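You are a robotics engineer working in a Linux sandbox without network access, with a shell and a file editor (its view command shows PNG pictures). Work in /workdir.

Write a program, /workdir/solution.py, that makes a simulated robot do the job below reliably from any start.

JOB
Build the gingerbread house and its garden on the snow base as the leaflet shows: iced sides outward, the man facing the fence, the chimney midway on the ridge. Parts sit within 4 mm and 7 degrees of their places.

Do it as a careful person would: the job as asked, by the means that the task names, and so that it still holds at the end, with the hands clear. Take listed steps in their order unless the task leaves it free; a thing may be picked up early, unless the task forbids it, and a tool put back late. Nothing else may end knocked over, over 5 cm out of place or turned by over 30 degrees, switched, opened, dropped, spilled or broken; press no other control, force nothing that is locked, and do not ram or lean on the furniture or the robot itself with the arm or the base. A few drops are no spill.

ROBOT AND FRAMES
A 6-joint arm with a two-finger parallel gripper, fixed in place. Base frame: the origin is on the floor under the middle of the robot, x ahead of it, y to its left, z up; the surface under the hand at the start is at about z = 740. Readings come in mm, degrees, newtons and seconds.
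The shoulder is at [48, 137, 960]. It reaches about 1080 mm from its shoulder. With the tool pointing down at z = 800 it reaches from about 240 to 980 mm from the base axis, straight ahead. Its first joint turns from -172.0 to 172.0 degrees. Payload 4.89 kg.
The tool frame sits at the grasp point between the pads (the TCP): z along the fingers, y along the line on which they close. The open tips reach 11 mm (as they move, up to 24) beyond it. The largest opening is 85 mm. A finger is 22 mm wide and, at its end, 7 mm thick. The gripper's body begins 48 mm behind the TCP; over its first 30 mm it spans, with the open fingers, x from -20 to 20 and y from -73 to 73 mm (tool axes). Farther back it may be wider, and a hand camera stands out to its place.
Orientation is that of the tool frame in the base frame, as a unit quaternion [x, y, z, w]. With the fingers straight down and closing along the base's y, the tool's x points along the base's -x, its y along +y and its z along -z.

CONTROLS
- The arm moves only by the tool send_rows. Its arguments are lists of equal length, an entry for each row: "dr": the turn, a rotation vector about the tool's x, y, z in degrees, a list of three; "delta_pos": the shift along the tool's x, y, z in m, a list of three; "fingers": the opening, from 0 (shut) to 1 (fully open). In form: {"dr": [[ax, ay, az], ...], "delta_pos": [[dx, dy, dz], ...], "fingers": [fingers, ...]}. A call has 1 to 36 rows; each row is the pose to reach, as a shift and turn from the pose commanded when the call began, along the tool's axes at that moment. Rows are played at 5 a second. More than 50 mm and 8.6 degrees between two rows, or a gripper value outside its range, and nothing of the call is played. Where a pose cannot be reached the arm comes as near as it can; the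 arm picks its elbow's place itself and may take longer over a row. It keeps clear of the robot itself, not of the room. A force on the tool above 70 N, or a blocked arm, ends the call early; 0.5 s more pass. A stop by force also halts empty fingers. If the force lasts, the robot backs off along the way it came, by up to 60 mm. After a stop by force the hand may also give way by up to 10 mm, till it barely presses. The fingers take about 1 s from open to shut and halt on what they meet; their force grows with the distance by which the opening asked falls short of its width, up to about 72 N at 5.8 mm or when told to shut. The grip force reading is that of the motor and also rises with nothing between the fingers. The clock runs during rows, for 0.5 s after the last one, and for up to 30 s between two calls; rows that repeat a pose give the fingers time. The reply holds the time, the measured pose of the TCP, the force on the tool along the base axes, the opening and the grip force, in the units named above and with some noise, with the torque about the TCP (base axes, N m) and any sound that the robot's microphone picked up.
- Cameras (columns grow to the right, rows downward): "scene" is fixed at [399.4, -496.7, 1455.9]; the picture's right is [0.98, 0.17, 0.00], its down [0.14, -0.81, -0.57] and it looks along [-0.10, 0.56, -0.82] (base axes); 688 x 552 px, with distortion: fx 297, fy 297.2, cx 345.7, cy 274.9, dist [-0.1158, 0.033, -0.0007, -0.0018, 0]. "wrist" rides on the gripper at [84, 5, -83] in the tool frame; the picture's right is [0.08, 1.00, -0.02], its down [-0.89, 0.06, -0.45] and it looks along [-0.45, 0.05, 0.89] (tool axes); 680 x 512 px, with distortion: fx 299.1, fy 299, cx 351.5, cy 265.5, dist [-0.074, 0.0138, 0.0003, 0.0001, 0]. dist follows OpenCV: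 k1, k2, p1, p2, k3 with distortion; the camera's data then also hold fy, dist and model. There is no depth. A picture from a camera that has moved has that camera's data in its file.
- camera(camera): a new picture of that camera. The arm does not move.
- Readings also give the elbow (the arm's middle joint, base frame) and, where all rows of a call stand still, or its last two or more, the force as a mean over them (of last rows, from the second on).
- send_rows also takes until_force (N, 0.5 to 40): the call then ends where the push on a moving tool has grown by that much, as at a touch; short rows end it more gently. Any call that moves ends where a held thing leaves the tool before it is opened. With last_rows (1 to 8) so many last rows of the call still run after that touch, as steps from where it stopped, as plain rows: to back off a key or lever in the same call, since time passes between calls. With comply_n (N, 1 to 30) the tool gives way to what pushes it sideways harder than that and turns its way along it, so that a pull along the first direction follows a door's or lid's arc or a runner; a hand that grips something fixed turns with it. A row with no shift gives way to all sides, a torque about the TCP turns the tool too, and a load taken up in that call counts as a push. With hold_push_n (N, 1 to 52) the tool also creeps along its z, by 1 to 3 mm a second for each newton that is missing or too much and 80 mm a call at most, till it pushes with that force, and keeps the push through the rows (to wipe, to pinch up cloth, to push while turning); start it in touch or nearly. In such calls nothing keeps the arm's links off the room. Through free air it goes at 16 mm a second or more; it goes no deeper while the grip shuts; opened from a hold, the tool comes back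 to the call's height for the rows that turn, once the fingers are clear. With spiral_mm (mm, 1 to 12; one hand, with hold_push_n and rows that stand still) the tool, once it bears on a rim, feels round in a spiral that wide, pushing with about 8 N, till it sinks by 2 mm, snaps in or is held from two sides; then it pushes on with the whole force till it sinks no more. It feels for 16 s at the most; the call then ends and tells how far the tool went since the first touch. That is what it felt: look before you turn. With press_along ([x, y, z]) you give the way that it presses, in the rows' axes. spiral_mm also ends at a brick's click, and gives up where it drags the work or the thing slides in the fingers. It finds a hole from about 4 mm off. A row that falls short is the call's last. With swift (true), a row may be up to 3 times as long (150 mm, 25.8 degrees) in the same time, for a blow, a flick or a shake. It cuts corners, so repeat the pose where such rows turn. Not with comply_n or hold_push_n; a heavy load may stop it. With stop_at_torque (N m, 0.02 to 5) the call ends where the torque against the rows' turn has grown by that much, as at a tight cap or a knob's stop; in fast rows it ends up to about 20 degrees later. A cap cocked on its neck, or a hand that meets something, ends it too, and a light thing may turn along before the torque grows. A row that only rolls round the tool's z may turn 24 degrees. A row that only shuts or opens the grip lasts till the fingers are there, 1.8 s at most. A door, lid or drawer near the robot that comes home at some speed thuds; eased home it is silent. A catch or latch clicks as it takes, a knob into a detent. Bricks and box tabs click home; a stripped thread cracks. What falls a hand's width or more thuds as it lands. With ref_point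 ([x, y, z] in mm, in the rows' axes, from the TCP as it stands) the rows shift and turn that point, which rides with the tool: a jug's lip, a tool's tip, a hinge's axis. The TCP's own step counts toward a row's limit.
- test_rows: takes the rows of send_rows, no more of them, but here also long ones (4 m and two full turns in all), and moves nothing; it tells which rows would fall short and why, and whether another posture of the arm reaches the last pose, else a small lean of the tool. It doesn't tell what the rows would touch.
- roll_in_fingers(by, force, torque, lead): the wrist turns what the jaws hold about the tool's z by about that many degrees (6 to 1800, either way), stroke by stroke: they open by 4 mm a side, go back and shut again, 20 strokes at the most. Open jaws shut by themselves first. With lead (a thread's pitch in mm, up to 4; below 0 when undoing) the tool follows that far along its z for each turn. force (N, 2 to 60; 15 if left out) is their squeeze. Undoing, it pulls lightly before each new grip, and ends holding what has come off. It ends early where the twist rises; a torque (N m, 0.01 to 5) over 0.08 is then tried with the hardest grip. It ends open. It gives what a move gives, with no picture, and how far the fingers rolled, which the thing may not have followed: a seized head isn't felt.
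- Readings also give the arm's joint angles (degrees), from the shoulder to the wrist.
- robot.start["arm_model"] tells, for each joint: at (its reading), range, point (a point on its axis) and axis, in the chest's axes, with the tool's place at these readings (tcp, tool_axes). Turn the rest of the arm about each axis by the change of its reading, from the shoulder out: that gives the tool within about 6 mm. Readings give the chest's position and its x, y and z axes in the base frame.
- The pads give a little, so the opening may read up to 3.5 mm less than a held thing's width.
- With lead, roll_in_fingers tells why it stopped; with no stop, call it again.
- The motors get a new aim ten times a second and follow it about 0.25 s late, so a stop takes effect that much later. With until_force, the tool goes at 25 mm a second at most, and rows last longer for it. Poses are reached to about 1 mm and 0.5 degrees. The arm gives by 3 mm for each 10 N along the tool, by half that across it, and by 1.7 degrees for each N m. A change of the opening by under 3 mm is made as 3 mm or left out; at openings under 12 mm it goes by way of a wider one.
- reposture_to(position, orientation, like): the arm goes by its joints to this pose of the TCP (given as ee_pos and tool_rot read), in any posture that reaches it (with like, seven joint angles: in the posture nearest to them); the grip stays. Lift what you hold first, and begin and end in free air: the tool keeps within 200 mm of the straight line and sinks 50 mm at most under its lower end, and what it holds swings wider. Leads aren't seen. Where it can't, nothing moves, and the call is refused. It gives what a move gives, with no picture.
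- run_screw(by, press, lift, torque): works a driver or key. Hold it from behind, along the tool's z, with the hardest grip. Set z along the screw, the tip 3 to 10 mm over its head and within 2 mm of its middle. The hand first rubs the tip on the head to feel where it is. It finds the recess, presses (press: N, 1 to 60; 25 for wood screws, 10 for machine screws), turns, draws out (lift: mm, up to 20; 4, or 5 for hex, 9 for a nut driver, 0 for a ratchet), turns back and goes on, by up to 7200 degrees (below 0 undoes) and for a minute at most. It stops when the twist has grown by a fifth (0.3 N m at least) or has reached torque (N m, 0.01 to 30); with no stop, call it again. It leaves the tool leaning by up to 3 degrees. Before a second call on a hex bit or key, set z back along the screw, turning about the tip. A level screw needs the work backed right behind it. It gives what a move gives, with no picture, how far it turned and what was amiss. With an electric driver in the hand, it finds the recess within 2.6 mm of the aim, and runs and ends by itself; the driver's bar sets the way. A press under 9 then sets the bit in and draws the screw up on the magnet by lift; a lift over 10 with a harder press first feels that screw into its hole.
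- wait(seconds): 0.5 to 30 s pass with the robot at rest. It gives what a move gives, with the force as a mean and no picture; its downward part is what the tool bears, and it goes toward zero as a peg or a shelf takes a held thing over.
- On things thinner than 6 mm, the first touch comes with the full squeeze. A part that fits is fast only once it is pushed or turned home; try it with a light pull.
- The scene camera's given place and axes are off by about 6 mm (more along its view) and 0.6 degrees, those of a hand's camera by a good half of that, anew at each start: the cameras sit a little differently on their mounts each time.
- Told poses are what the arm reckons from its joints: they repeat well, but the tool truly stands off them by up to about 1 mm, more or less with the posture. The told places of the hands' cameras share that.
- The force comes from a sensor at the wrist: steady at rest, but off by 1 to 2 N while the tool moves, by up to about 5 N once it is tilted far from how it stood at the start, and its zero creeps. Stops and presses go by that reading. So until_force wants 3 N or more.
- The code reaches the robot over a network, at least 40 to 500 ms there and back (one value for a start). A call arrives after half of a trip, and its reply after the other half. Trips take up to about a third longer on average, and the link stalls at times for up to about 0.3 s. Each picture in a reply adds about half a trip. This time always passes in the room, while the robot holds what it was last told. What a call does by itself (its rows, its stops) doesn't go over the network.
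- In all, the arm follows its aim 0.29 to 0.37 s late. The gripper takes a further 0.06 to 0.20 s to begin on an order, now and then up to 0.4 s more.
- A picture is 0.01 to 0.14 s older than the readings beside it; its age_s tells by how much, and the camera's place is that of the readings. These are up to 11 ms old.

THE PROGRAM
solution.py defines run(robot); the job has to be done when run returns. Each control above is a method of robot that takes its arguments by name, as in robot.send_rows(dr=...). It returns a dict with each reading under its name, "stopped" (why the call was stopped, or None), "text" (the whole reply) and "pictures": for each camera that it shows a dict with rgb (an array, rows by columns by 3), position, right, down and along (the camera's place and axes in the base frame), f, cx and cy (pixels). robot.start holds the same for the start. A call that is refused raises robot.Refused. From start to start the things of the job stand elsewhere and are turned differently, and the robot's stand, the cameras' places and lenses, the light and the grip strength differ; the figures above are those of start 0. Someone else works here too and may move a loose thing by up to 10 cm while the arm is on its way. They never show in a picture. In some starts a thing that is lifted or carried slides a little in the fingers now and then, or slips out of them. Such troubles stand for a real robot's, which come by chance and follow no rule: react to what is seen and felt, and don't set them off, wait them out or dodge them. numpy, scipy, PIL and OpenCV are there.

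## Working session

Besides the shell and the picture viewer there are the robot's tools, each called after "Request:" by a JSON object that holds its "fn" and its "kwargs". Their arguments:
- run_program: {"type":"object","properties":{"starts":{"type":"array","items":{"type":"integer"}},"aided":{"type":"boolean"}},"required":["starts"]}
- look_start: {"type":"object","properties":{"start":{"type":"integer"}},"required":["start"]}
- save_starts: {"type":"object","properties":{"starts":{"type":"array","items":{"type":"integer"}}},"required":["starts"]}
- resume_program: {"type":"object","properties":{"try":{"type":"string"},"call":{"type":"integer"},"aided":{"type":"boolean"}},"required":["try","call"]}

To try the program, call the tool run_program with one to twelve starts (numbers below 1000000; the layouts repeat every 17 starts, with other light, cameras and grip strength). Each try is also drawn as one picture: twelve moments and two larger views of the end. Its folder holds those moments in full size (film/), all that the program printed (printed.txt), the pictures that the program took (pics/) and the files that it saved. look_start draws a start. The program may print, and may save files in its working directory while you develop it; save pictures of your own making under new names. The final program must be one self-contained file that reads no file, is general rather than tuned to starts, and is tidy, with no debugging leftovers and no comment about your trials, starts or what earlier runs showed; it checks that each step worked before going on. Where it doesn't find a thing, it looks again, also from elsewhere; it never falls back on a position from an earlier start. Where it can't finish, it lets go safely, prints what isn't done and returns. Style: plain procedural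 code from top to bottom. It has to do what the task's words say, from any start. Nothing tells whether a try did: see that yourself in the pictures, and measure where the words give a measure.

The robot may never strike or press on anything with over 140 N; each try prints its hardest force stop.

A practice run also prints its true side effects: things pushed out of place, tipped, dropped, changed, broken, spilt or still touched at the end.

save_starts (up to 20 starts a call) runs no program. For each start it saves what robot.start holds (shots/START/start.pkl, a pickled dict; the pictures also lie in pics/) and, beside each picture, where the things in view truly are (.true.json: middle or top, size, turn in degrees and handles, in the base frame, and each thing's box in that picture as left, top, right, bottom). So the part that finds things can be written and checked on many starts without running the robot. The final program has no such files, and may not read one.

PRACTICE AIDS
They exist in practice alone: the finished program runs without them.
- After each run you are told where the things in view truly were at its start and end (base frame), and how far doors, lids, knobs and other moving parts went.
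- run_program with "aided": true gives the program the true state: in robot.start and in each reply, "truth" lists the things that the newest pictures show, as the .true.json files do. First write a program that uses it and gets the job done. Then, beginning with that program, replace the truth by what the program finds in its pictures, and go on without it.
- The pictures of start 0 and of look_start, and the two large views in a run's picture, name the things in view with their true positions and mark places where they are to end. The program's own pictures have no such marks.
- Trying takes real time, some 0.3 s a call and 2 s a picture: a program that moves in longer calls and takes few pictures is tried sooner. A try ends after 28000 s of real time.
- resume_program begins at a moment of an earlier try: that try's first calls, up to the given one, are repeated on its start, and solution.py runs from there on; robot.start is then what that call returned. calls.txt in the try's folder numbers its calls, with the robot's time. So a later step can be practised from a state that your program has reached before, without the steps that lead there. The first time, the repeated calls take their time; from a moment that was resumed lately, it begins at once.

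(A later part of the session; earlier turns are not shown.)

View /workdir/tmp/scene_0.png

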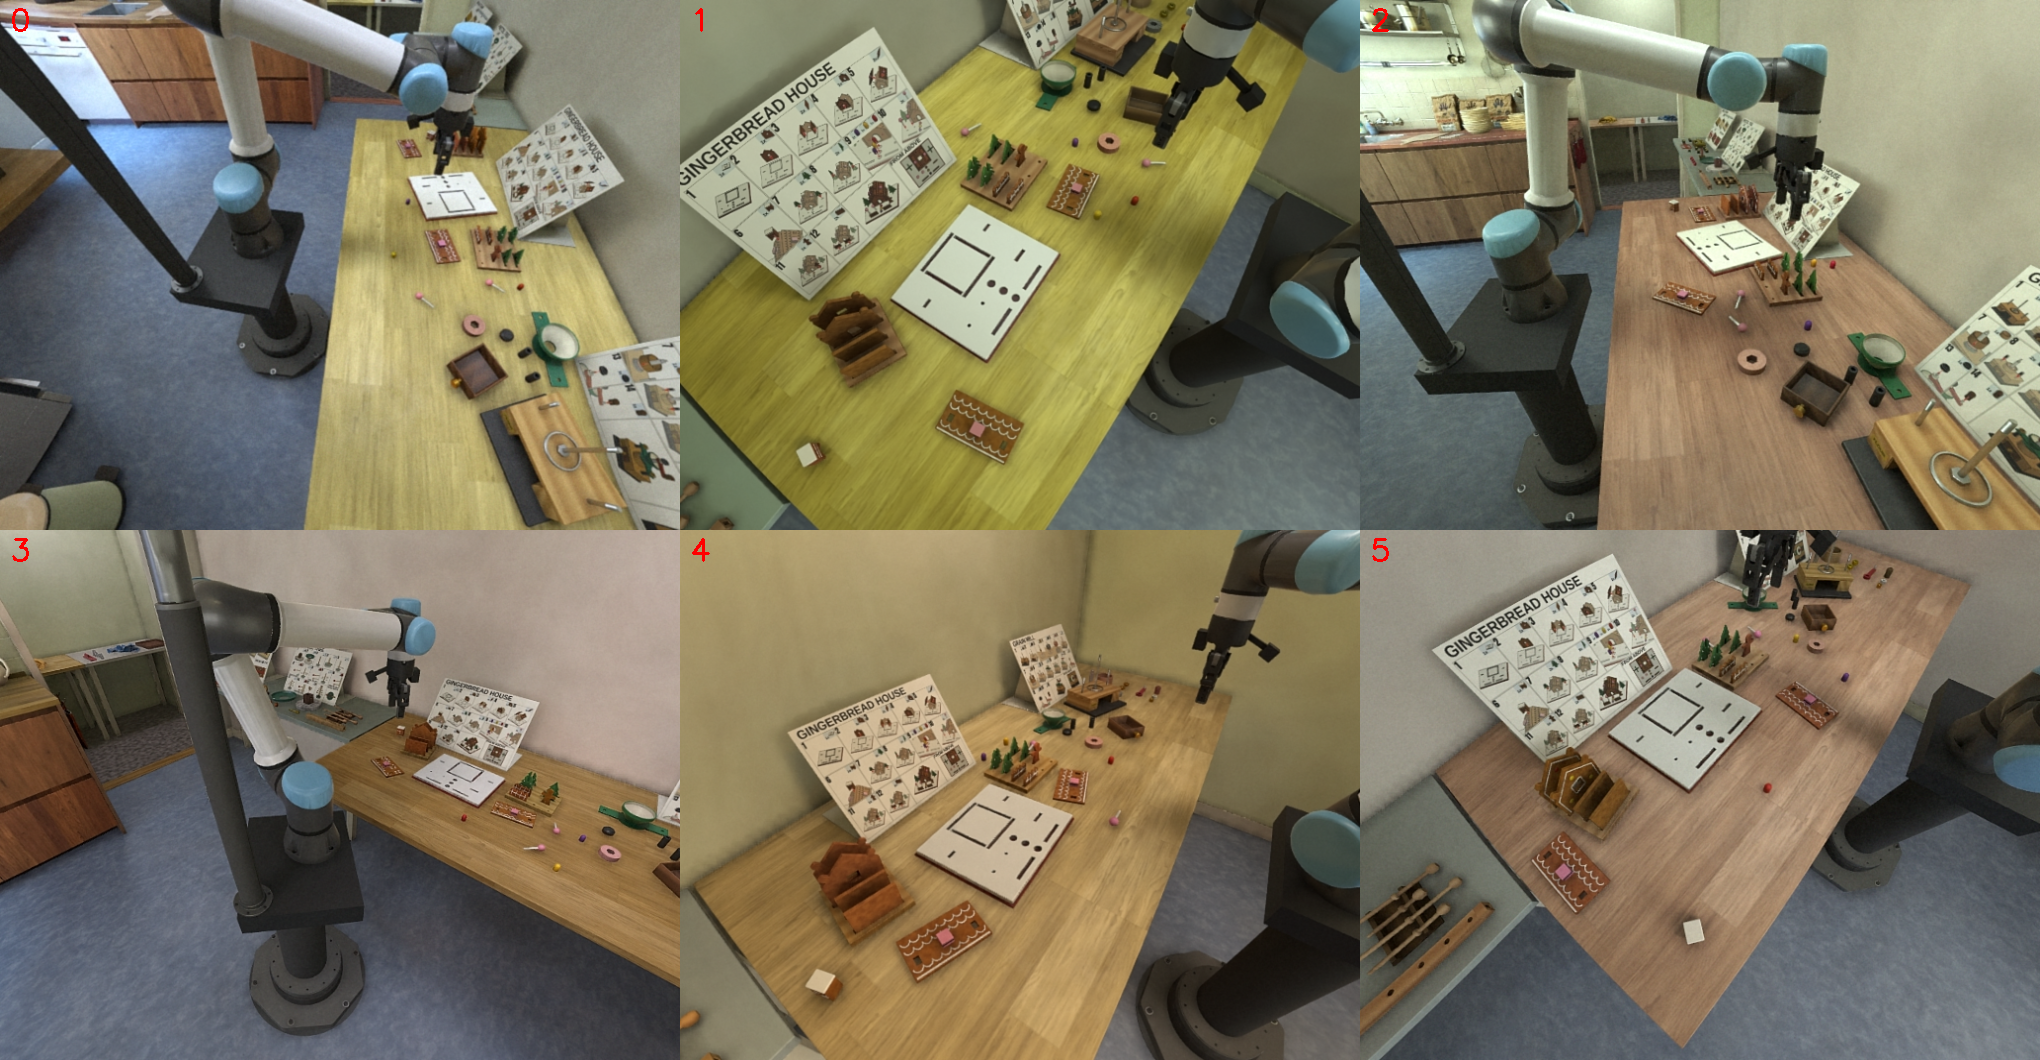

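View /workdir/tmp/scene_1.png

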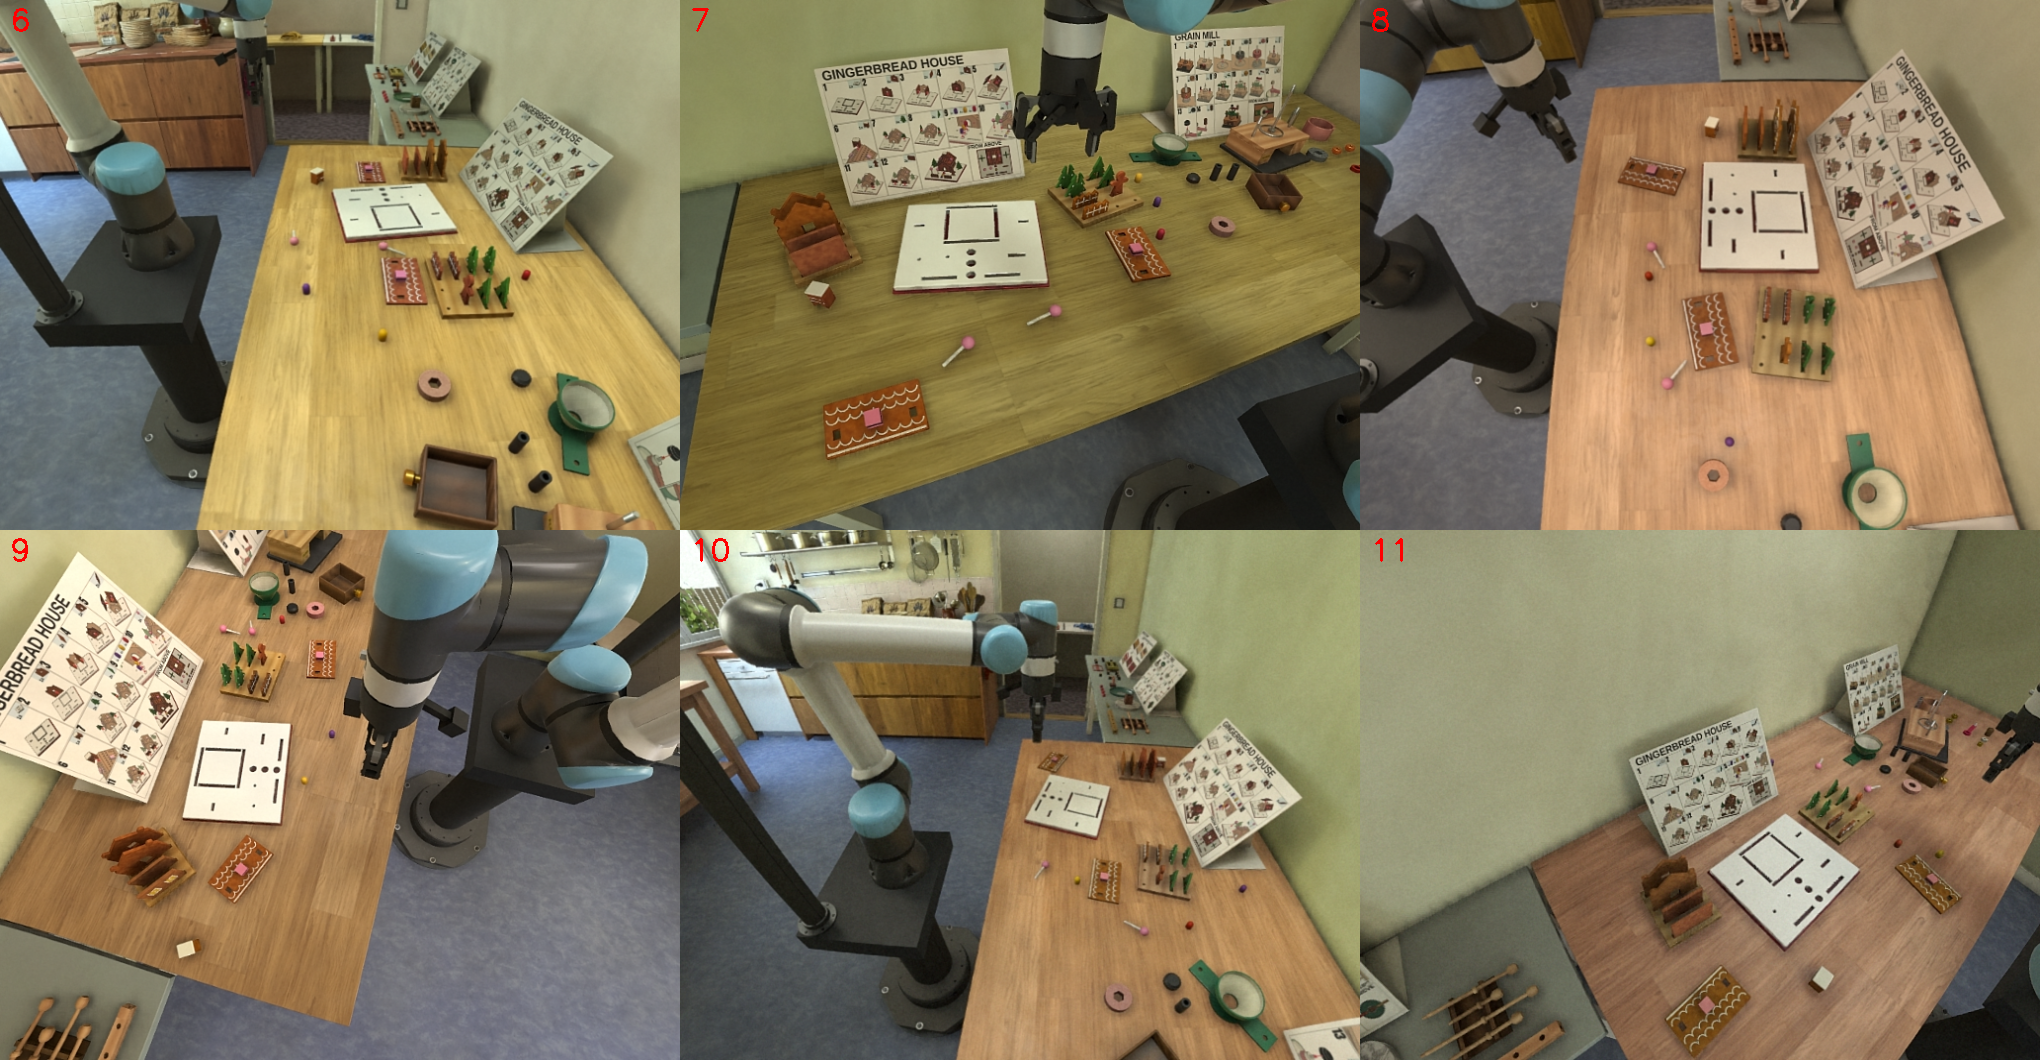

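View /workdir/tmp/scene_2.png

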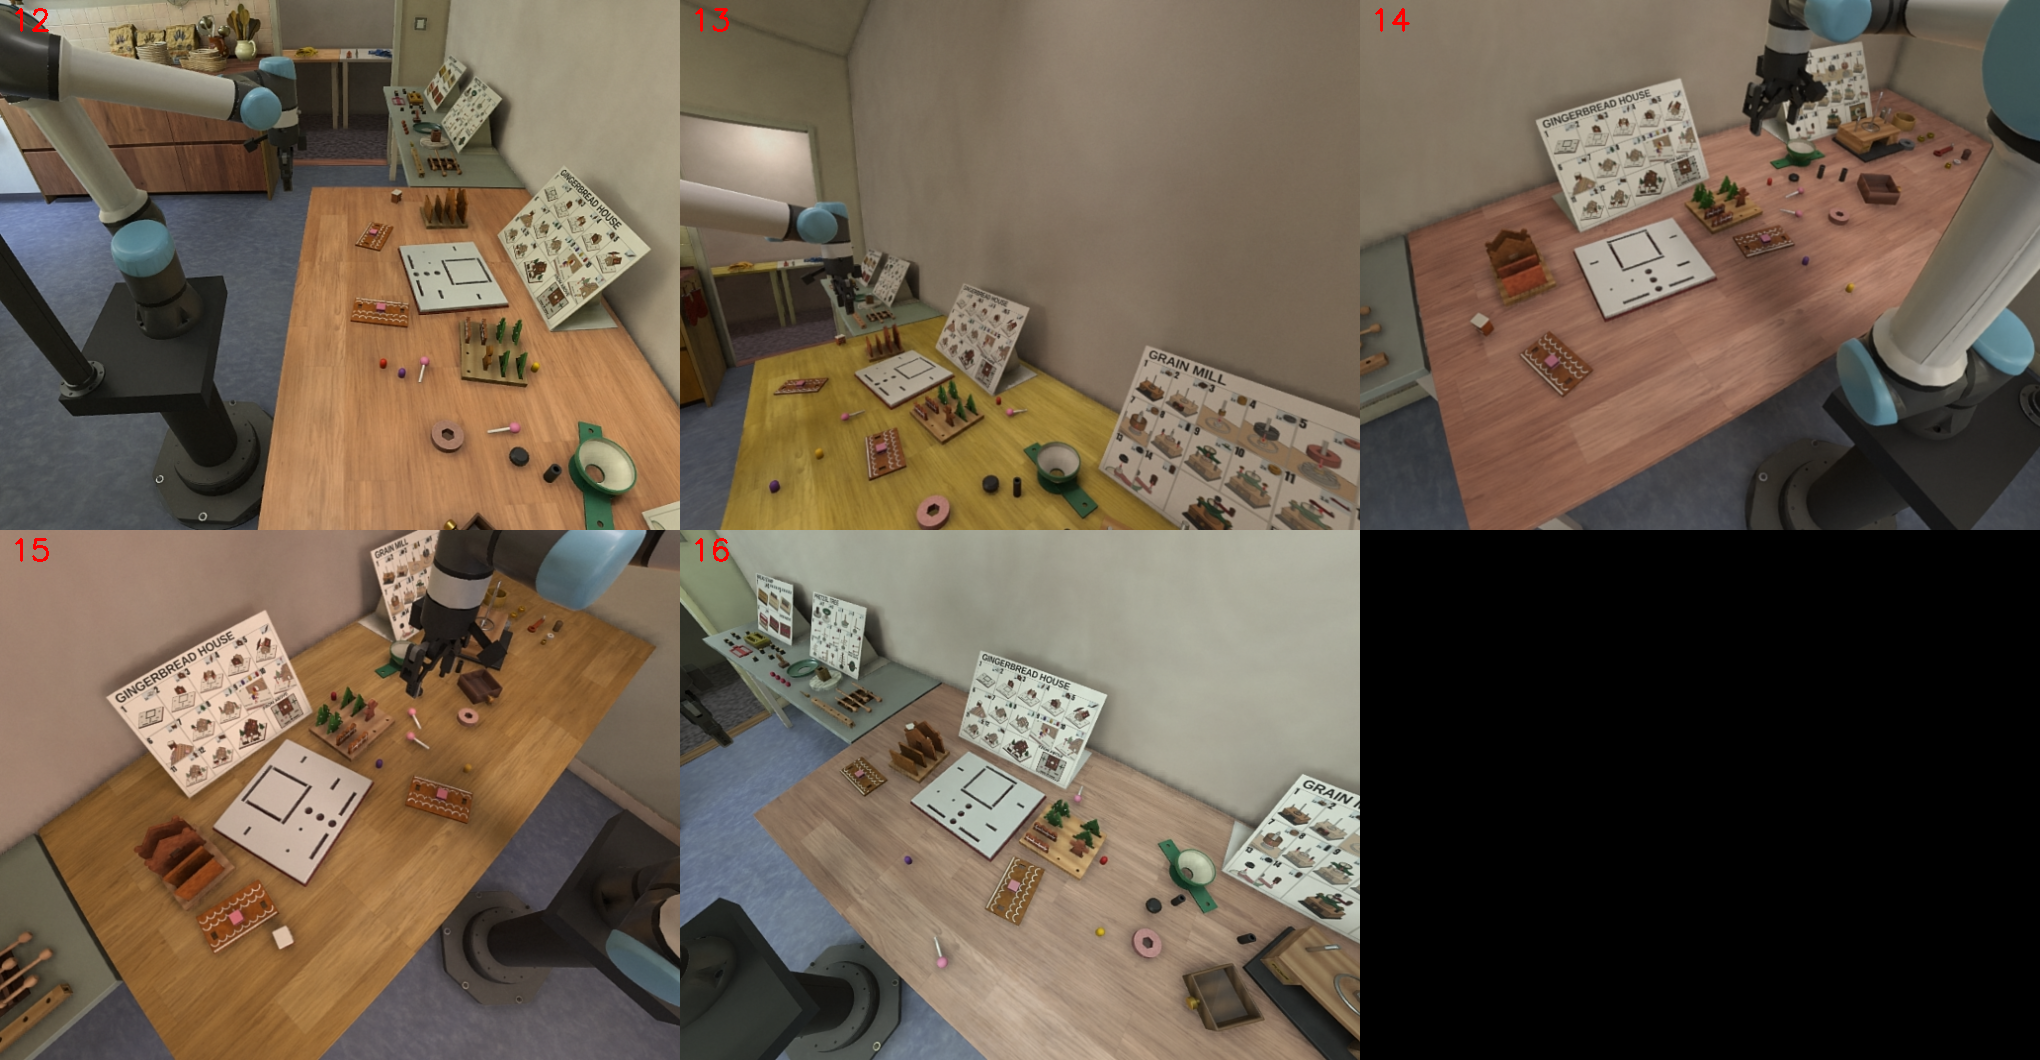

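```bash
cd /workdir && mkdir -p dev && cat > dev/xlib.py <<'EOF'
import pickle, time
import numpy as np, cv2
from scipy.spatial.transform import Rotation as Rot

class S: pass
def init(robot):
    S.robot=robot; S.r=robot.start; sync(); S.f=min(1,robot.start['grip_width']/85); S.n=0; S.pics=[]
def sync():
    S.p=np.array(S.r['ee_pos'],float); S.R=Rot.from_quat(S.r['tool_rot']).as_matrix()
def Rz(a): return Rot.from_euler('z',a,degrees=True).as_matrix()
def Ry(a): return Rot.from_euler('y',a,degrees=True).as_matrix()
def Rx(a): return Rot.from_euler('x',a,degrees=True).as_matrix()
DOWN=np.diag([-1.,1,-1])
def move(p=None,R=None,w=None,step=45,astep=8,hold=0,**kw):
    p=S.p.copy() if p is None else np.array(p,float); R=S.R if R is None else R
    if w is not None: S.f=w/85
    rv=Rot.from_matrix(S.R.T@R).as_rotvec(degrees=True)
    n=max(1,int(np.ceil(max(np.linalg.norm(p-S.p)/step,np.linalg.norm(rv)/astep))))
    poses=[(S.p+(p-S.p)*k/n,S.R@Rot.from_rotvec(rv*k/n,degrees=True).as_matrix()) for k in range(1,n+1)]+[(p,R)]*hold
    for i in range(0,len(poses),36):
        ch=poses[i:i+36]
        S.r=S.robot.send_rows(dr=[Rot.from_matrix(S.R.T@b).as_rotvec(degrees=True).tolist() for a,b in ch],delta_pos=[(S.R.T@(a-S.p)/1000).tolist() for a,b in ch],fingers=[S.f]*len(ch),**kw)
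        S.p,S.R=ch[-1]
        if S.r['stopped']:
            print('STOP',S.r['stopped']); sync(); break
    return S.r
def camtool():
    c=S.robot.start['pictures']['wrist']; R=Rot.from_quat(S.robot.start['tool_rot']).as_matrix(); p=np.array(S.robot.start['ee_pos'])
    return R.T@(c['position']-p), R.T@np.array([c['right'],c['down'],c['along']]).T
def snap(name,cam='wrist'):
    r=S.robot.camera(camera=cam); pic=r['pictures'][cam]
    d={k:v for k,v in r.items() if k!='pictures'}; d['pic']=pic
    pickle.dump(d,open(f'{name}.pkl','wb')); return pic
def rays(c,uv):
    K=np.array([[c['f'],0,c['cx']],[0,c['fy'],c['cy']],[0,0,1]])
    n=cv2.undistortPointsIter(np.array(uv,float).reshape(-1,1,2),K,np.array(c['dist'],float),None,None,(3,30,1e-9)).reshape(-1,2)
    return n[:,:1]*np.array(c['right'])+n[:,1:]*np.array(c['down'])+np.array(c['along'])
def onz(c,uv,z):
    d=rays(c,uv); o=np.array(c['position']); return o+d*((z-o[2])/d[:,2:])
def proj(c,P):
    P=np.asarray(P,float); q=(P-np.array(c['position']))@np.array([c['right'],c['down'],c['along']]).T
    x=q[...,0]/q[...,2]; y=q[...,1]/q[...,2]; k1,k2,p1,p2,k3=c['dist']; r=x*x+y*y
    g=1+k1*r+k2*r*r+k3*r**3
    return np.stack([c['f']*(x*g+2*p1*x*y+p2*(r+2*x*x))+c['cx'],c['fy']*(y*g+p1*(r+2*y*y)+2*p2*x*y)+c['cy']],-1)
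def rect(c,o,ex,ey,xr,yr,res):
    xs=np.arange(xr[0],xr[1],res); ys=np.arange(yr[1],yr[0],-res)
    P=np.array(o)+xs[None,:,None]*np.array(ex)+ys[:,None,None]*np.array(ey)
    uv=proj(c,P).astype(np.float32)
    return cv2.remap(c['rgb'],uv[...,0],uv[...,1],cv2.INTER_CUBIC)
EOF
python3 -c "
import sys; sys.path.insert(0,'dev')
from xlib import *
d=pickle.load(open('shots/1/start.pkl','rb'))
c=d['pictures']['scene']
b=onz(c,[(130,312),(281,166)],731); print(b)
ex=(b[1]-b[0]);ex/=np.linalg.norm(ex)
for uv,bb in (((197,29),b[1]),):
    r=rays(c,[uv])[0]; t=(bb-c['position'])@ex/(r@ex); print(c['position']+t*r)
d=pickle.load(open('shots/0/start.pkl','rb'))
c=d['pictures']['scene']
b=onz(c,[(503,173),(521,243)],740); print(b)
ex=(b[1]-b[0]);ex/=np.linalg.norm(ex)
for uv,bb in (((576,108),b[0]),((632,188),b[1])):
    r=rays(c,[uv])[0]; t=(bb-c['position'])@ex/(r@ex); print(c['position']+t*r)
import json
for s in range(17):
    t=json.load(open(f'shots/{s}/pics/000_scene.true.json'))
    print(s,[(th['name'][:7],[int(v) for v in th['centre'][:2]],int(th['yaw'])) for th in t['things'] if th['name'][:3] in ('sno','win','doo','sid','gin','bis')],t['things'][0]['size'],t['things'][0]['foot_top_z'])
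"
```

```text
[[889.98611714 532.36171042 731.        ]
 [850.57420441  70.77821882 731.        ]]
[1017.5336       56.52253324 1013.64378685]
[[862.47045992 609.54342171 740.        ]
 [866.17384904 223.53208026 740.        ]]
[ 999.33258494  610.85647563 1027.7748117 ]
[1049.3080898   225.28906842 1001.30521114]
0 [('snow ba', [649, 362], -162), ('window ', [747, 691], 96), ('door ga', [782, 694], 96), ('side wa', [712, 687], 96), ('biscuit', [756, 162], 93), ('side wa', [677, 684], 96), ('biscuit', [720, 160], 93), ('gingerb', [760, 79], 93)] [266.0, 229.0, 17.0] [740.0, 757.0]
1 [('snow ba', [624, 298], -89), ('window ', [774, 505], 66), ('door ga', [742, 519], 66), ('side wa', [709, 534], 66), ('biscuit', [703, 91], 92), ('side wa', [677, 548], 66), ('biscuit', [668, 90], 92), ('gingerb', [706, 7], 92)] [270.0, 232.0, 17.0] [731.0, 748.0]
2 [('snow ba', [586, 346], -70), ('window ', [704, 642], -82), ('door ga', [743, 648], -82), ('side wa', [664, 637], 98), ('biscuit', [687, 142], 94), ('side wa', [625, 631], 98), ('biscuit', [647, 139], 94), ('gingerb', [694, 47], 94)] [302.0, 260.0, 19.0] [740.0, 759.0]
3 [('snow ba', [635, 328], -52), ('window ', [587, 611], 142), ('door ga', [565, 582], 142), ('side wa', [543, 554], 142), ('biscuit', [817, 199], 128), ('side wa', [520, 525], 142), ('biscuit', [789, 177], 128), ('gingerb', [870, 132], 128)] [275.0, 236.0, 17.0] [740.0, 758.0]
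4 [('snow ba', [720, 235], -86), ('window ', [848, 526], 79), ('door ga', [887, 519], 79), ('side wa', [809, 534], 79), ('biscuit', [810, 18], 91), ('side wa', [770, 542], 79), ('biscuit', [771, 18], 91), ('gingerb', [811, -76], 91)] [300.0, 259.0, 19.0] [736.0, 755.0]
5 [('snow ba', [686, 308], -93), ('window ', [746, 598], -83), ('door ga', [786, 603], -83), ('side wa', [706, 594], 97), ('biscuit', [702, 94], 86), ('side wa', [667, 589], 97), ('biscuit', [662, 97], 86), ('gingerb', [695, 0], 86)] [304.0, 261.0, 19.0] [741.0, 760.0]
6 [('snow ba', [607, 214], -175), ('window ', [812, 446], 83), ('door ga', [774, 451], 83), ('side wa', [736, 456], 83), ('biscuit', [698, -53], 87), ('side wa', [697, 461], 83), ('biscuit', [659, -52], 87), ('gingerb', [694, -145], 87)] [293.0, 253.0, 18.0] [734.0, 753.0]
7 [('snow ba', [618, 459], -99), ('window ', [677, 765], 110), ('door ga', [713, 778], 110), ('side wa', [642, 753], 110), ('biscuit', [677, 198], 106), ('side wa', [606, 740], 110), ('biscuit', [641, 188], 106), ('gingerb', [701, 112], 106)] [286.0, 247.0, 18.0] [739.0, 757.0]
8 [('snow ba', [773, -389], -133), ('window ', [974, -254], -135), ('door ga', [1002, -282], -135), ('side wa', [946, -226], 45), ('biscuit', [651, -593], 40), ('side wa', [918, -199], 45), ('biscuit', [626, -563], 40), ('gingerb', [580, -653], 40)] [298.0, 257.0, 19.0] [740.0, 759.0]
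9 [('snow ba', [691, 259], -78), ('window ', [831, 503], 56), ('door ga', [801, 523], 56), ('side wa', [772, 543], 56), ('biscuit', [740, 14], 92), ('side wa', [742, 563], -124), ('biscuit', [704, 12], 92), ('gingerb', [743, -71], 92)] [271.0, 234.0, 17.0] [733.0, 750.0]
10 [('snow ba', [522, 331], -108), ('window ', [847, 530], 82), ('door ga', [811, 535], 82), ('side wa', [775, 540], 82), ('biscuit', [754, 89], 75), ('side wa', [740, 545], 82), ('biscuit', [720, 99], 75), ('gingerb', [732, 7], 75)] [273.0, 235.0, 17.0] [736.0, 753.0]
11 [('snow ba', [629, 275], -81), ('window ', [748, 543], 91), ('door ga', [709, 542], 91), ('side wa', [670, 541], 91), ('biscuit', [673, 57], 96), ('side wa', [631, 541], 91), ('biscuit', [634, 53], 96), ('gingerb', [683, -36], 96)] [298.0, 256.0, 19.0] [736.0, 755.0]
12 [('snow ba', [762, 134], -91), ('window ', [889, 421], 86), ('door ga', [852, 424], 86), ('side wa', [816, 427], 86), ('biscuit', [769, -94], 73), ('side wa', [780, 429], 86), ('biscuit', [734, -84], 73), ('gingerb', [744, -177], 73)] [276.0, 238.0, 17.0] [731.0, 749.0]
13 [('snow ba', [726, 247], -84), ('window ', [762, 477], 81), ('door ga', [798, 472], 81), ('side wa', [727, 482], 81), ('biscuit', [707, 8], 93), ('side wa', [691, 488], 81), ('biscuit', [671, 7], 93), ('gingerb', [711, -77], 93)] [275.0, 237.0, 17.0] [739.0, 756.0]
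14 [('snow ba', [641, 232], -96), ('window ', [773, 482], 89), ('door ga', [808, 482], 89), ('side wa', [738, 483], 89), ('biscuit', [692, -4], 88), ('side wa', [703, 484], 89), ('biscuit', [656, -3], 88), ('gingerb', [689, -88], 88)] [266.0, 229.0, 17.0] [733.0, 750.0]
15 [('snow ba', [729, 337], -74), ('window ', [789, 606], 93), ('door ga', [829, 608], 93), ('side wa', [749, 604], 93), ('biscuit', [788, 113], 94), ('side wa', [709, 602], 93), ('biscuit', [748, 110], 94), ('gingerb', [795, 18], 94)] [305.0, 263.0, 19.0] [745.0, 764.0]
16 [('snow ba', [757, -156], -92), ('window ', [793, 97], 93), ('door ga', [832, 100], 93), ('side wa', [754, 95], 93), ('biscuit', [764, -369], 89), ('side wa', [715, 93], 93), ('biscuit', [725, -368], 89), ('gingerb', [762, -462], 89)] [297.0, 255.0, 19.0] [744.0, 763.0]
```

```bash
cd /workdir && cat > dev/x1.py <<'EOF'
def run(robot):
    init(robot)
    print([k for k in robot.start])
    for t in robot.start.get('truth',[]): print(t)
    cp,cR=camtool()
    a=np.array([890,532,731.]); b=np.array([851,71,731.]); up=np.array([166,-14,282.]); 
    ex=(b-a); n=np.cross(ex,up); n/=np.linalg.norm(n)
    print(n)
    R=Rz(-5)@Ry(-33)@DOWN
    move([500,200,1050],R,w=0)
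    k=0
    for v in (0.95,0.68,0.42):
        for u in (0.2,0.5,0.8):
            c=a+ex*u+up*v+n*175
            r=move(c-R@cp,R,hold=1)
            if k==0: print(r['text'], [x for x in r], list(r.get('pictures',{})))
            snap(f'leaf{k}'); k+=1
    move([550,300,1000],R)
    R=Ry(27)@DOWN
    for name,c in (('base',[690,298,1000]),('wr',[770,526,1030]),('gr',[760,50,980]),('roof',[500,531,920])):
        move(np.array(c)+[0,0,60]-R@cp,R,hold=1)
        r=move(np.array(c)-R@cp,R,hold=1)
        snap(name)
        r=robot.camera(camera='wrist')
        print(name, r['truth'])
        move(np.array(c)+[0,0,60]-R@cp,R,hold=1)
EOF
cat dev/xlib.py dev/x1.py > solution.py
```

```text
(no output)
```

Request:
{"fn": "run_program", "kwargs": {"starts": [1], "aided": true}}

```text
start 1: the program ran to its end; ended at 45 s after 40 calls; force stops 0; side effects: none; picture: runs/003_start1/film.png
truly, at the start (base frame, mm): snow base middle [624.0, 298.0, 740.0], turned -89.0 degrees; window gable middle [774.0, 505.0, 790.0], turned 66.0 degrees; door gable middle [742.0, 519.0, 790.0], turned 66.0 degrees; side wall middle [709.0, 534.0, 768.0], turned 66.0 degrees; roof panel middle [454.0, 531.0, 741.0], turned -173.0 degrees; lower tree half middle [775.0, 94.0, 769.0], turned -89.0 degrees; upper tree half middle [778.0, 9.0, 768.0], turned -88.0 degrees; biscuit fence middle [703.0, 91.0, 755.0], turned 92.0 degrees; cake pop middle [447.0, -172.0, 738.0], turned 131.0 degrees; side wall middle [677.0, 548.0, 768.0], turned 66.0 degrees; roof panel middle [567.0, 4.0, 741.0], turned -82.0 degrees; lower tree half middle [739.0, 92.0, 769.0], turned 91.0 degrees; upper tree half middle [742.0, 8.0, 768.0], turned -88.0 degrees; biscuit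 fence middle [668.0, 90.0, 755.0], turned 92.0 degrees; cake pop middle [871.0, -24.0, 738.0], turned 167.0 degrees; gingerbread man middle [706.0, 7.0, 769.0], turned 92.0 degrees
truly, at the end (base frame, mm): snow base middle [624.0, 298.0, 740.0], turned -89.0 degrees; window gable middle [774.0, 505.0, 790.0], turned 66.0 degrees; door gable middle [742.0, 519.0, 790.0], turned 66.0 degrees; side wall middle [709.0, 534.0, 768.0], turned 66.0 degrees; roof panel middle [454.0, 531.0, 741.0], turned -173.0 degrees; lower tree half middle [775.0, 94.0, 769.0], turned -89.0 degrees; upper tree half middle [778.0, 9.0, 768.0], turned -88.0 degrees; cake pop middle [447.0, -172.0, 738.0], turned 131.0 degrees; side wall middle [677.0, 548.0, 768.0], turned 66.0 degrees; roof panel middle [567.0, 4.0, 741.0], turned -82.0 degrees; lower tree half middle [739.0, 92.0, 769.0], turned 91.0 degrees; cake pop middle [871.0, -24.0, 738.0], turned 167.0 degrees; biscuit chimney middle [663.0, 734.0, 751.0], turned 158.0 degrees; red gumdrop middle [439.0, -42.0, 743.0], turned -35.0 degrees; yellow gumdrop middle [491.0, 38.0, 743.0], turned -41.0 degrees; wall rack middle [725.0, 526.0, 738.0], turned -114.0 degrees
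71.0, -24.0, 738.0], 'size': [21.0, 21.0, 62.0], 'yaw': 167.0, 'tilt': 81, 'foot_top_z': [724.0, 753.0]}, {'name': 'gingerbread man', 'centre': [706.0, 7.0, 769.0], 'size': [46.0, 7.0, 69.0], 'yaw': 92.0, 'tilt': 0, 'foot_top_z': [735.0, 804.0]}]
roof [{'name': 'snow base', 'centre': [624.0, 298.0, 740.0], 'size': [270.0, 232.0, 17.0], 'yaw': -89.0, 'tilt': 0, 'foot_top_z': [731.0, 748.0]}, {'name': 'window gable', 'centre': [774.0, 505.0, 790.0], 'size': [103.0, 7.0, 111.0], 'yaw': 66.0, 'tilt': 0, 'foot_top_z': [735.0, 846.0]}, {'name': 'door gable', 'centre': [742.0, 519.0, 790.0], 'size': [103.0, 7.0, 111.0], 'yaw': 66.0, 'tilt': 0, 'foot_top_z': [735.0, 846.0]}, {'name': 'side wall', 'centre': [709.0, 534.0, 768.0], 'size': [88.0, 7.0, 66.0], 'yaw': 66.0, 'tilt': 0, 'foot_top_z': [735.0, 800.0]}, {'name': 'roof panel', 'centre': [454.0, 531.0, 741.0], 'size': [135.0, 78.0, 21.0], 'yaw': -173.0, 'tilt': 0, 'foot_top_z': [731.0, 752.0]}, {'name': 'lower tree half', 'centre': [775.0, 94.0, 769.0], 'size': [54.0, 6.0, 67.0], 'yaw': -89.0, 'tilt': 0, 'foot_top_z': [735.0, 802.0]}, {'name': 'upper tree half', 'centre': [778.0, 9.0, 768.0], 'size': [54.0, 6.0, 66.0], 'yaw': -88.0, 'tilt': 0, 'foot_top_z': [735.0, 800.0]}, {'name': 'biscuit fence', 'centre': [703.0, 91.0, 755.0], 'size': [60.0, 7.0, 41.0], 'yaw': 92.0, 'tilt': 0, 'foot_top_z': [735.0, 776.0]}, {'name': 'cake pop', 'centre': [447.0, -172.0, 738.0], 'size': [21.0, 21.0, 62.0], 'yaw': 131.0, 'tilt': 81, 'foot_top_z': [724.0, 753.0]}, {'name': 'side wall', 'centre': [677.0, 548.0, 768.0], 'size': [88.0, 7.0, 66.0], 'yaw': 66.0, 'tilt': 0, 'foot_top_z': [735.0, 800.0]}, {'name': 'roof panel', 'centre': [567.0, 4.0, 741.0], 'size': [135.0, 78.0, 21.0], 'yaw': -82.0, 'tilt': 0, 'foot_top_z': [731.0, 752.0]}, {'name':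 'lower tree half', 'centre': [739.0, 92.0, 769.0], 'size': [54.0, 6.0, 67.0], 'yaw': 91.0, 'tilt': 0, 'foot_top_z': [735.0, 802.0]}, {'name': 'upper tree half', 'centre': [742.0, 8.0, 768.0], 'size': [54.0, 6.0, 66.0], 'yaw': -88.0, 'tilt': 0, 'foot_top_z': [735.0, 800.0]}, {'name': 'biscuit fence', 'centre': [668.0, 90.0, 755.0], 'size': [60.0, 7.0, 41.0], 'yaw': 92.0, 'tilt': 0, 'foot_top_z': [735.0, 776.0]}, {'name': 'cake pop', 'centre': [871.0, -24.0, 738.0], 'size': [21.0, 21.0, 62.0], 'yaw': 167.0, 'tilt': 81, 'foot_top_z': [724.0, 753.0]}, {'name': 'gingerbread man', 'centre': [706.0, 7.0, 769.0], 'size': [46.0, 7.0, 69.0], 'yaw': 92.0, 'tilt': 0, 'foot_top_z': [735.0, 804.0]}]
```

```bash
cd /workdir && ls runs/003_start1 runs/003_start1/pics | head -70; cut -c1-250 runs/003_start1/printed.txt | sed -n '1p;18,40p'; head -20 runs/003_start1/calls.txt | cut -c1-200
```

```text
runs/003_start1:
base.pkl
calls.txt
film
film.png
gr.pkl
leaf0.pkl
leaf1.pkl
leaf2.pkl
leaf3.pkl
leaf4.pkl
leaf5.pkl
leaf6.pkl
leaf7.pkl
leaf8.pkl
pics
printed.txt
roof.pkl
solution.py
wr.pkl

runs/003_start1/pics:
000_scene.json
000_scene.png
000_wrist.json
000_wrist.png
004_wrist.json
004_wrist.png
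006_wrist.json
006_wrist.png
008_wrist.json
008_wrist.png
011_wrist.json
011_wrist.png
013_wrist.json
013_wrist.png
015_wrist.json
015_wrist.png
018_wrist.json
018_wrist.png
020_wrist.json
020_wrist.png
022_wrist.json
022_wrist.png
027_wrist.json
027_wrist.png
028_wrist.json
028_wrist.png
033_wrist.json
033_wrist.png
034_wrist.json
034_wrist.png
039_wrist.json
039_wrist.png
040_wrist.json
040_wrist.png
045_wrist.json
045_wrist.png
046_wrist.json
046_wrist.png
['stopped', 'text', 't', 'ee_pos', 'tool_rot', 'wrist_force', 'ft_torque', 'grip_width', 'finger_force', 'joint angles', 'elbow', 'chest position', 'chest axes', 'truth', 'pictures', 'arm_model']
[-0.85792486  0.07257933  0.50862283]
t: 5.2
ee_pos: [958.2, 407.1, 1058.6]
tool_rot: [0.044, 0.958, -0.011, 0.283]
wrist_force: [-1.2, 2.0, 0.6]
ft_torque: [-0.22, -0.08, -0.17]
grip_width: 0.0
finger_force: 35.2
joint angles: [19.8, 71.2, 0.0, 1.8, 103.5, 103.1, 21.4]
elbow: [436.0, 142.8, 1097.1]
out of reach, approached as far as the arm can: row 12 (row 12: joint 3 at its end (1 is at the shoulder); short by 6.0 mm and 0.0 degrees)
joints allow a turn about the tool's z of: [150.0, -190.0]
chest position: [-0.1, -0.1, 959.7]
chest axes: [[1.0, 0.0, 0.0], [0.0, 1.0, 0.0], [0.0, 0.0, 1.0]] ['stopped', 'text', 't', 'ee_pos', 'tool_rot', 'wrist_force', 'ft_torque', 'grip_width', 'finger_force', 'joint angles', 'elbow', 'out of reach, approached as far as the arm can', "joint
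base [{'name': 'snow base', 'centre': [624.0, 298.0, 740.0], 'size': [270.0, 232.0, 17.0], 'yaw': -89.0, 'tilt': 0, 'foot_top_z': [731.0, 748.0]}, {'name': 'window gable', 'centre': [774.0, 505.0, 790.0], 'size': [103.0, 7.0, 111.0], 'yaw': 66.0, 'ti
wr [{'name': 'snow base', 'centre': [624.0, 298.0, 740.0], 'size': [270.0, 232.0, 17.0], 'yaw': -89.0, 'tilt': 0, 'foot_top_z': [731.0, 748.0]}, {'name': 'window gable', 'centre': [774.0, 505.0, 790.0], 'size': [103.0, 7.0, 111.0], 'yaw': 66.0, 'tilt
gr [{'name': 'snow base', 'centre': [624.0, 298.0, 740.0], 'size': [270.0, 232.0, 17.0], 'yaw': -89.0, 'tilt': 0, 'foot_top_z': [731.0, 748.0]}, {'name': 'window gable', 'centre': [774.0, 505.0, 790.0], 'size': [103.0, 7.0, 111.0], 'yaw': 66.0, 'tilt
roof [{'name': 'snow base', 'centre': [624.0, 298.0, 740.0], 'size': [270.0, 232.0, 17.0], 'yaw': -89.0, 'tilt': 0, 'foot_top_z': [731.0, 748.0]}, {'name': 'window gable', 'centre': [774.0, 505.0, 790.0], 'size': [103.0, 7.0, 111.0], 'yaw': 66.0, 'ti
1 1.9 s send_rows
2 5.2 s send_rows
3 5.2 s camera
4 7.0 s send_rows
5 7.1 s camera
6 8.8 s send_rows
7 8.9 s camera
8 11.2 s send_rows
9 11.2 s camera
10 13.1 s send_rows
11 13.2 s camera
12 14.9 s send_rows
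13 14.9 s camera
14 17.2 s send_rows
15 17.3 s camera
16 19.0 s send_rows
17 19.1 s camera
18 20.8 s send_rows
19 20.9 s camera
20 23.4 s send_rows
```

View /workdir/runs/003_start1/film.png

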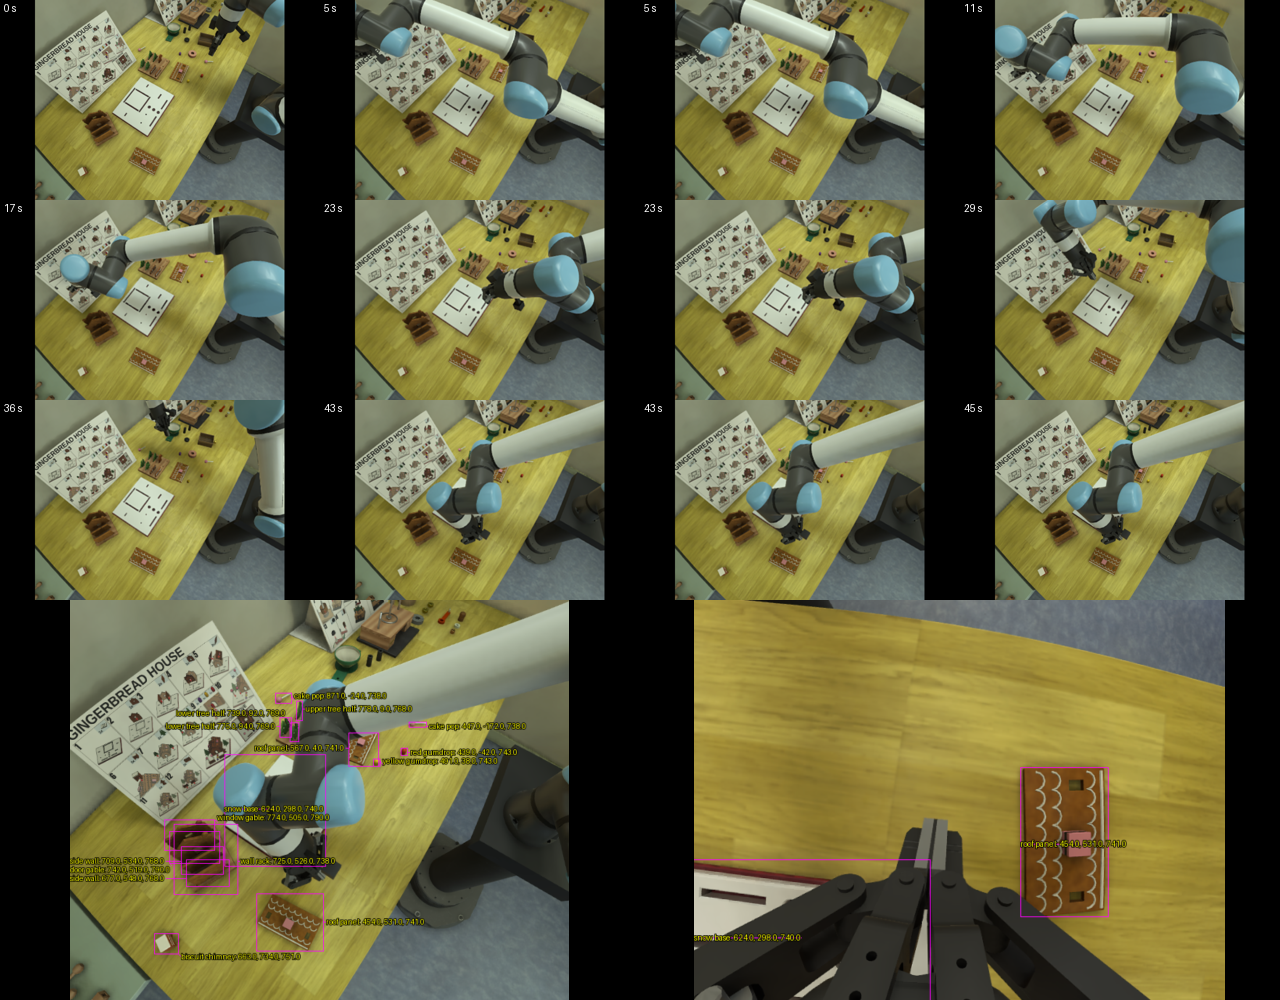

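```bash
cd /workdir && python3 -c "
import pickle,cv2,numpy as np
ims=[]
for k in range(9):
    d=pickle.load(open(f'runs/003_start1/leaf{k}.pkl','rb')); print(d['ee_pos'])
    ims.append(d['pic']['rgb'][::-1,::-1,::-1])
cv2.imwrite('tmp/a.png',np.vstack([np.hstack(ims[i*3:i*3+3]) for i in range(3)]))
"
```

```text
Traceback (most recent call last):
  File "<string>", line 5, in <module>
    d=pickle.load(open(f'runs/003_start1/leaf{k}.pkl','rb')); print(d['ee_pos'])
                                                                    ~^^^^^^^^^^
KeyError: 'ee_pos'
```

View /workdir/tmp/a.png

```text
The path /workdir/tmp/a.png does not exist. Please provide a valid path.
```

```bash
cd /workdir && python3 -c "
import pickle,cv2,numpy as np
ims=[]
for k in range(9):
    d=pickle.load(open(f'runs/003_start1/leaf{k}.pkl','rb')); print(list(d),d['pic']['position'],d['text'][:100])
    ims.append(d['pic']['rgb'][::-1,::-1,::-1])
cv2.imwrite('tmp/a.png',np.vstack([np.hstack(ims[i*3:i*3+3]) for i in range(3)]))
"
```

```text
['stopped', 'text', 'taken', 'truth', 'pic'] [ 845.5  419.  1086.1] taken
['stopped', 'text', 'taken', 'truth', 'pic'] [ 834.   280.1 1084.9] taken
['stopped', 'text', 'taken', 'truth', 'pic'] [ 822.2  142.7 1085.4] taken
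['stopped', 'text', 'taken', 'truth', 'pic'] [ 800.4  422.4 1009.1] taken
['stopped', 'text', 'taken', 'truth', 'pic'] [ 789.1  284.1 1008.8] taken
['stopped', 'text', 'taken', 'truth', 'pic'] [ 777.3  145.8 1008.9] taken
['stopped', 'text', 'taken', 'truth', 'pic'] [757.7 426.  935.7] taken
['stopped', 'text', 'taken', 'truth', 'pic'] [746.2 288.3 935.7] taken
['stopped', 'text', 'taken', 'truth', 'pic'] [734.3 149.4 935.3] taken
```

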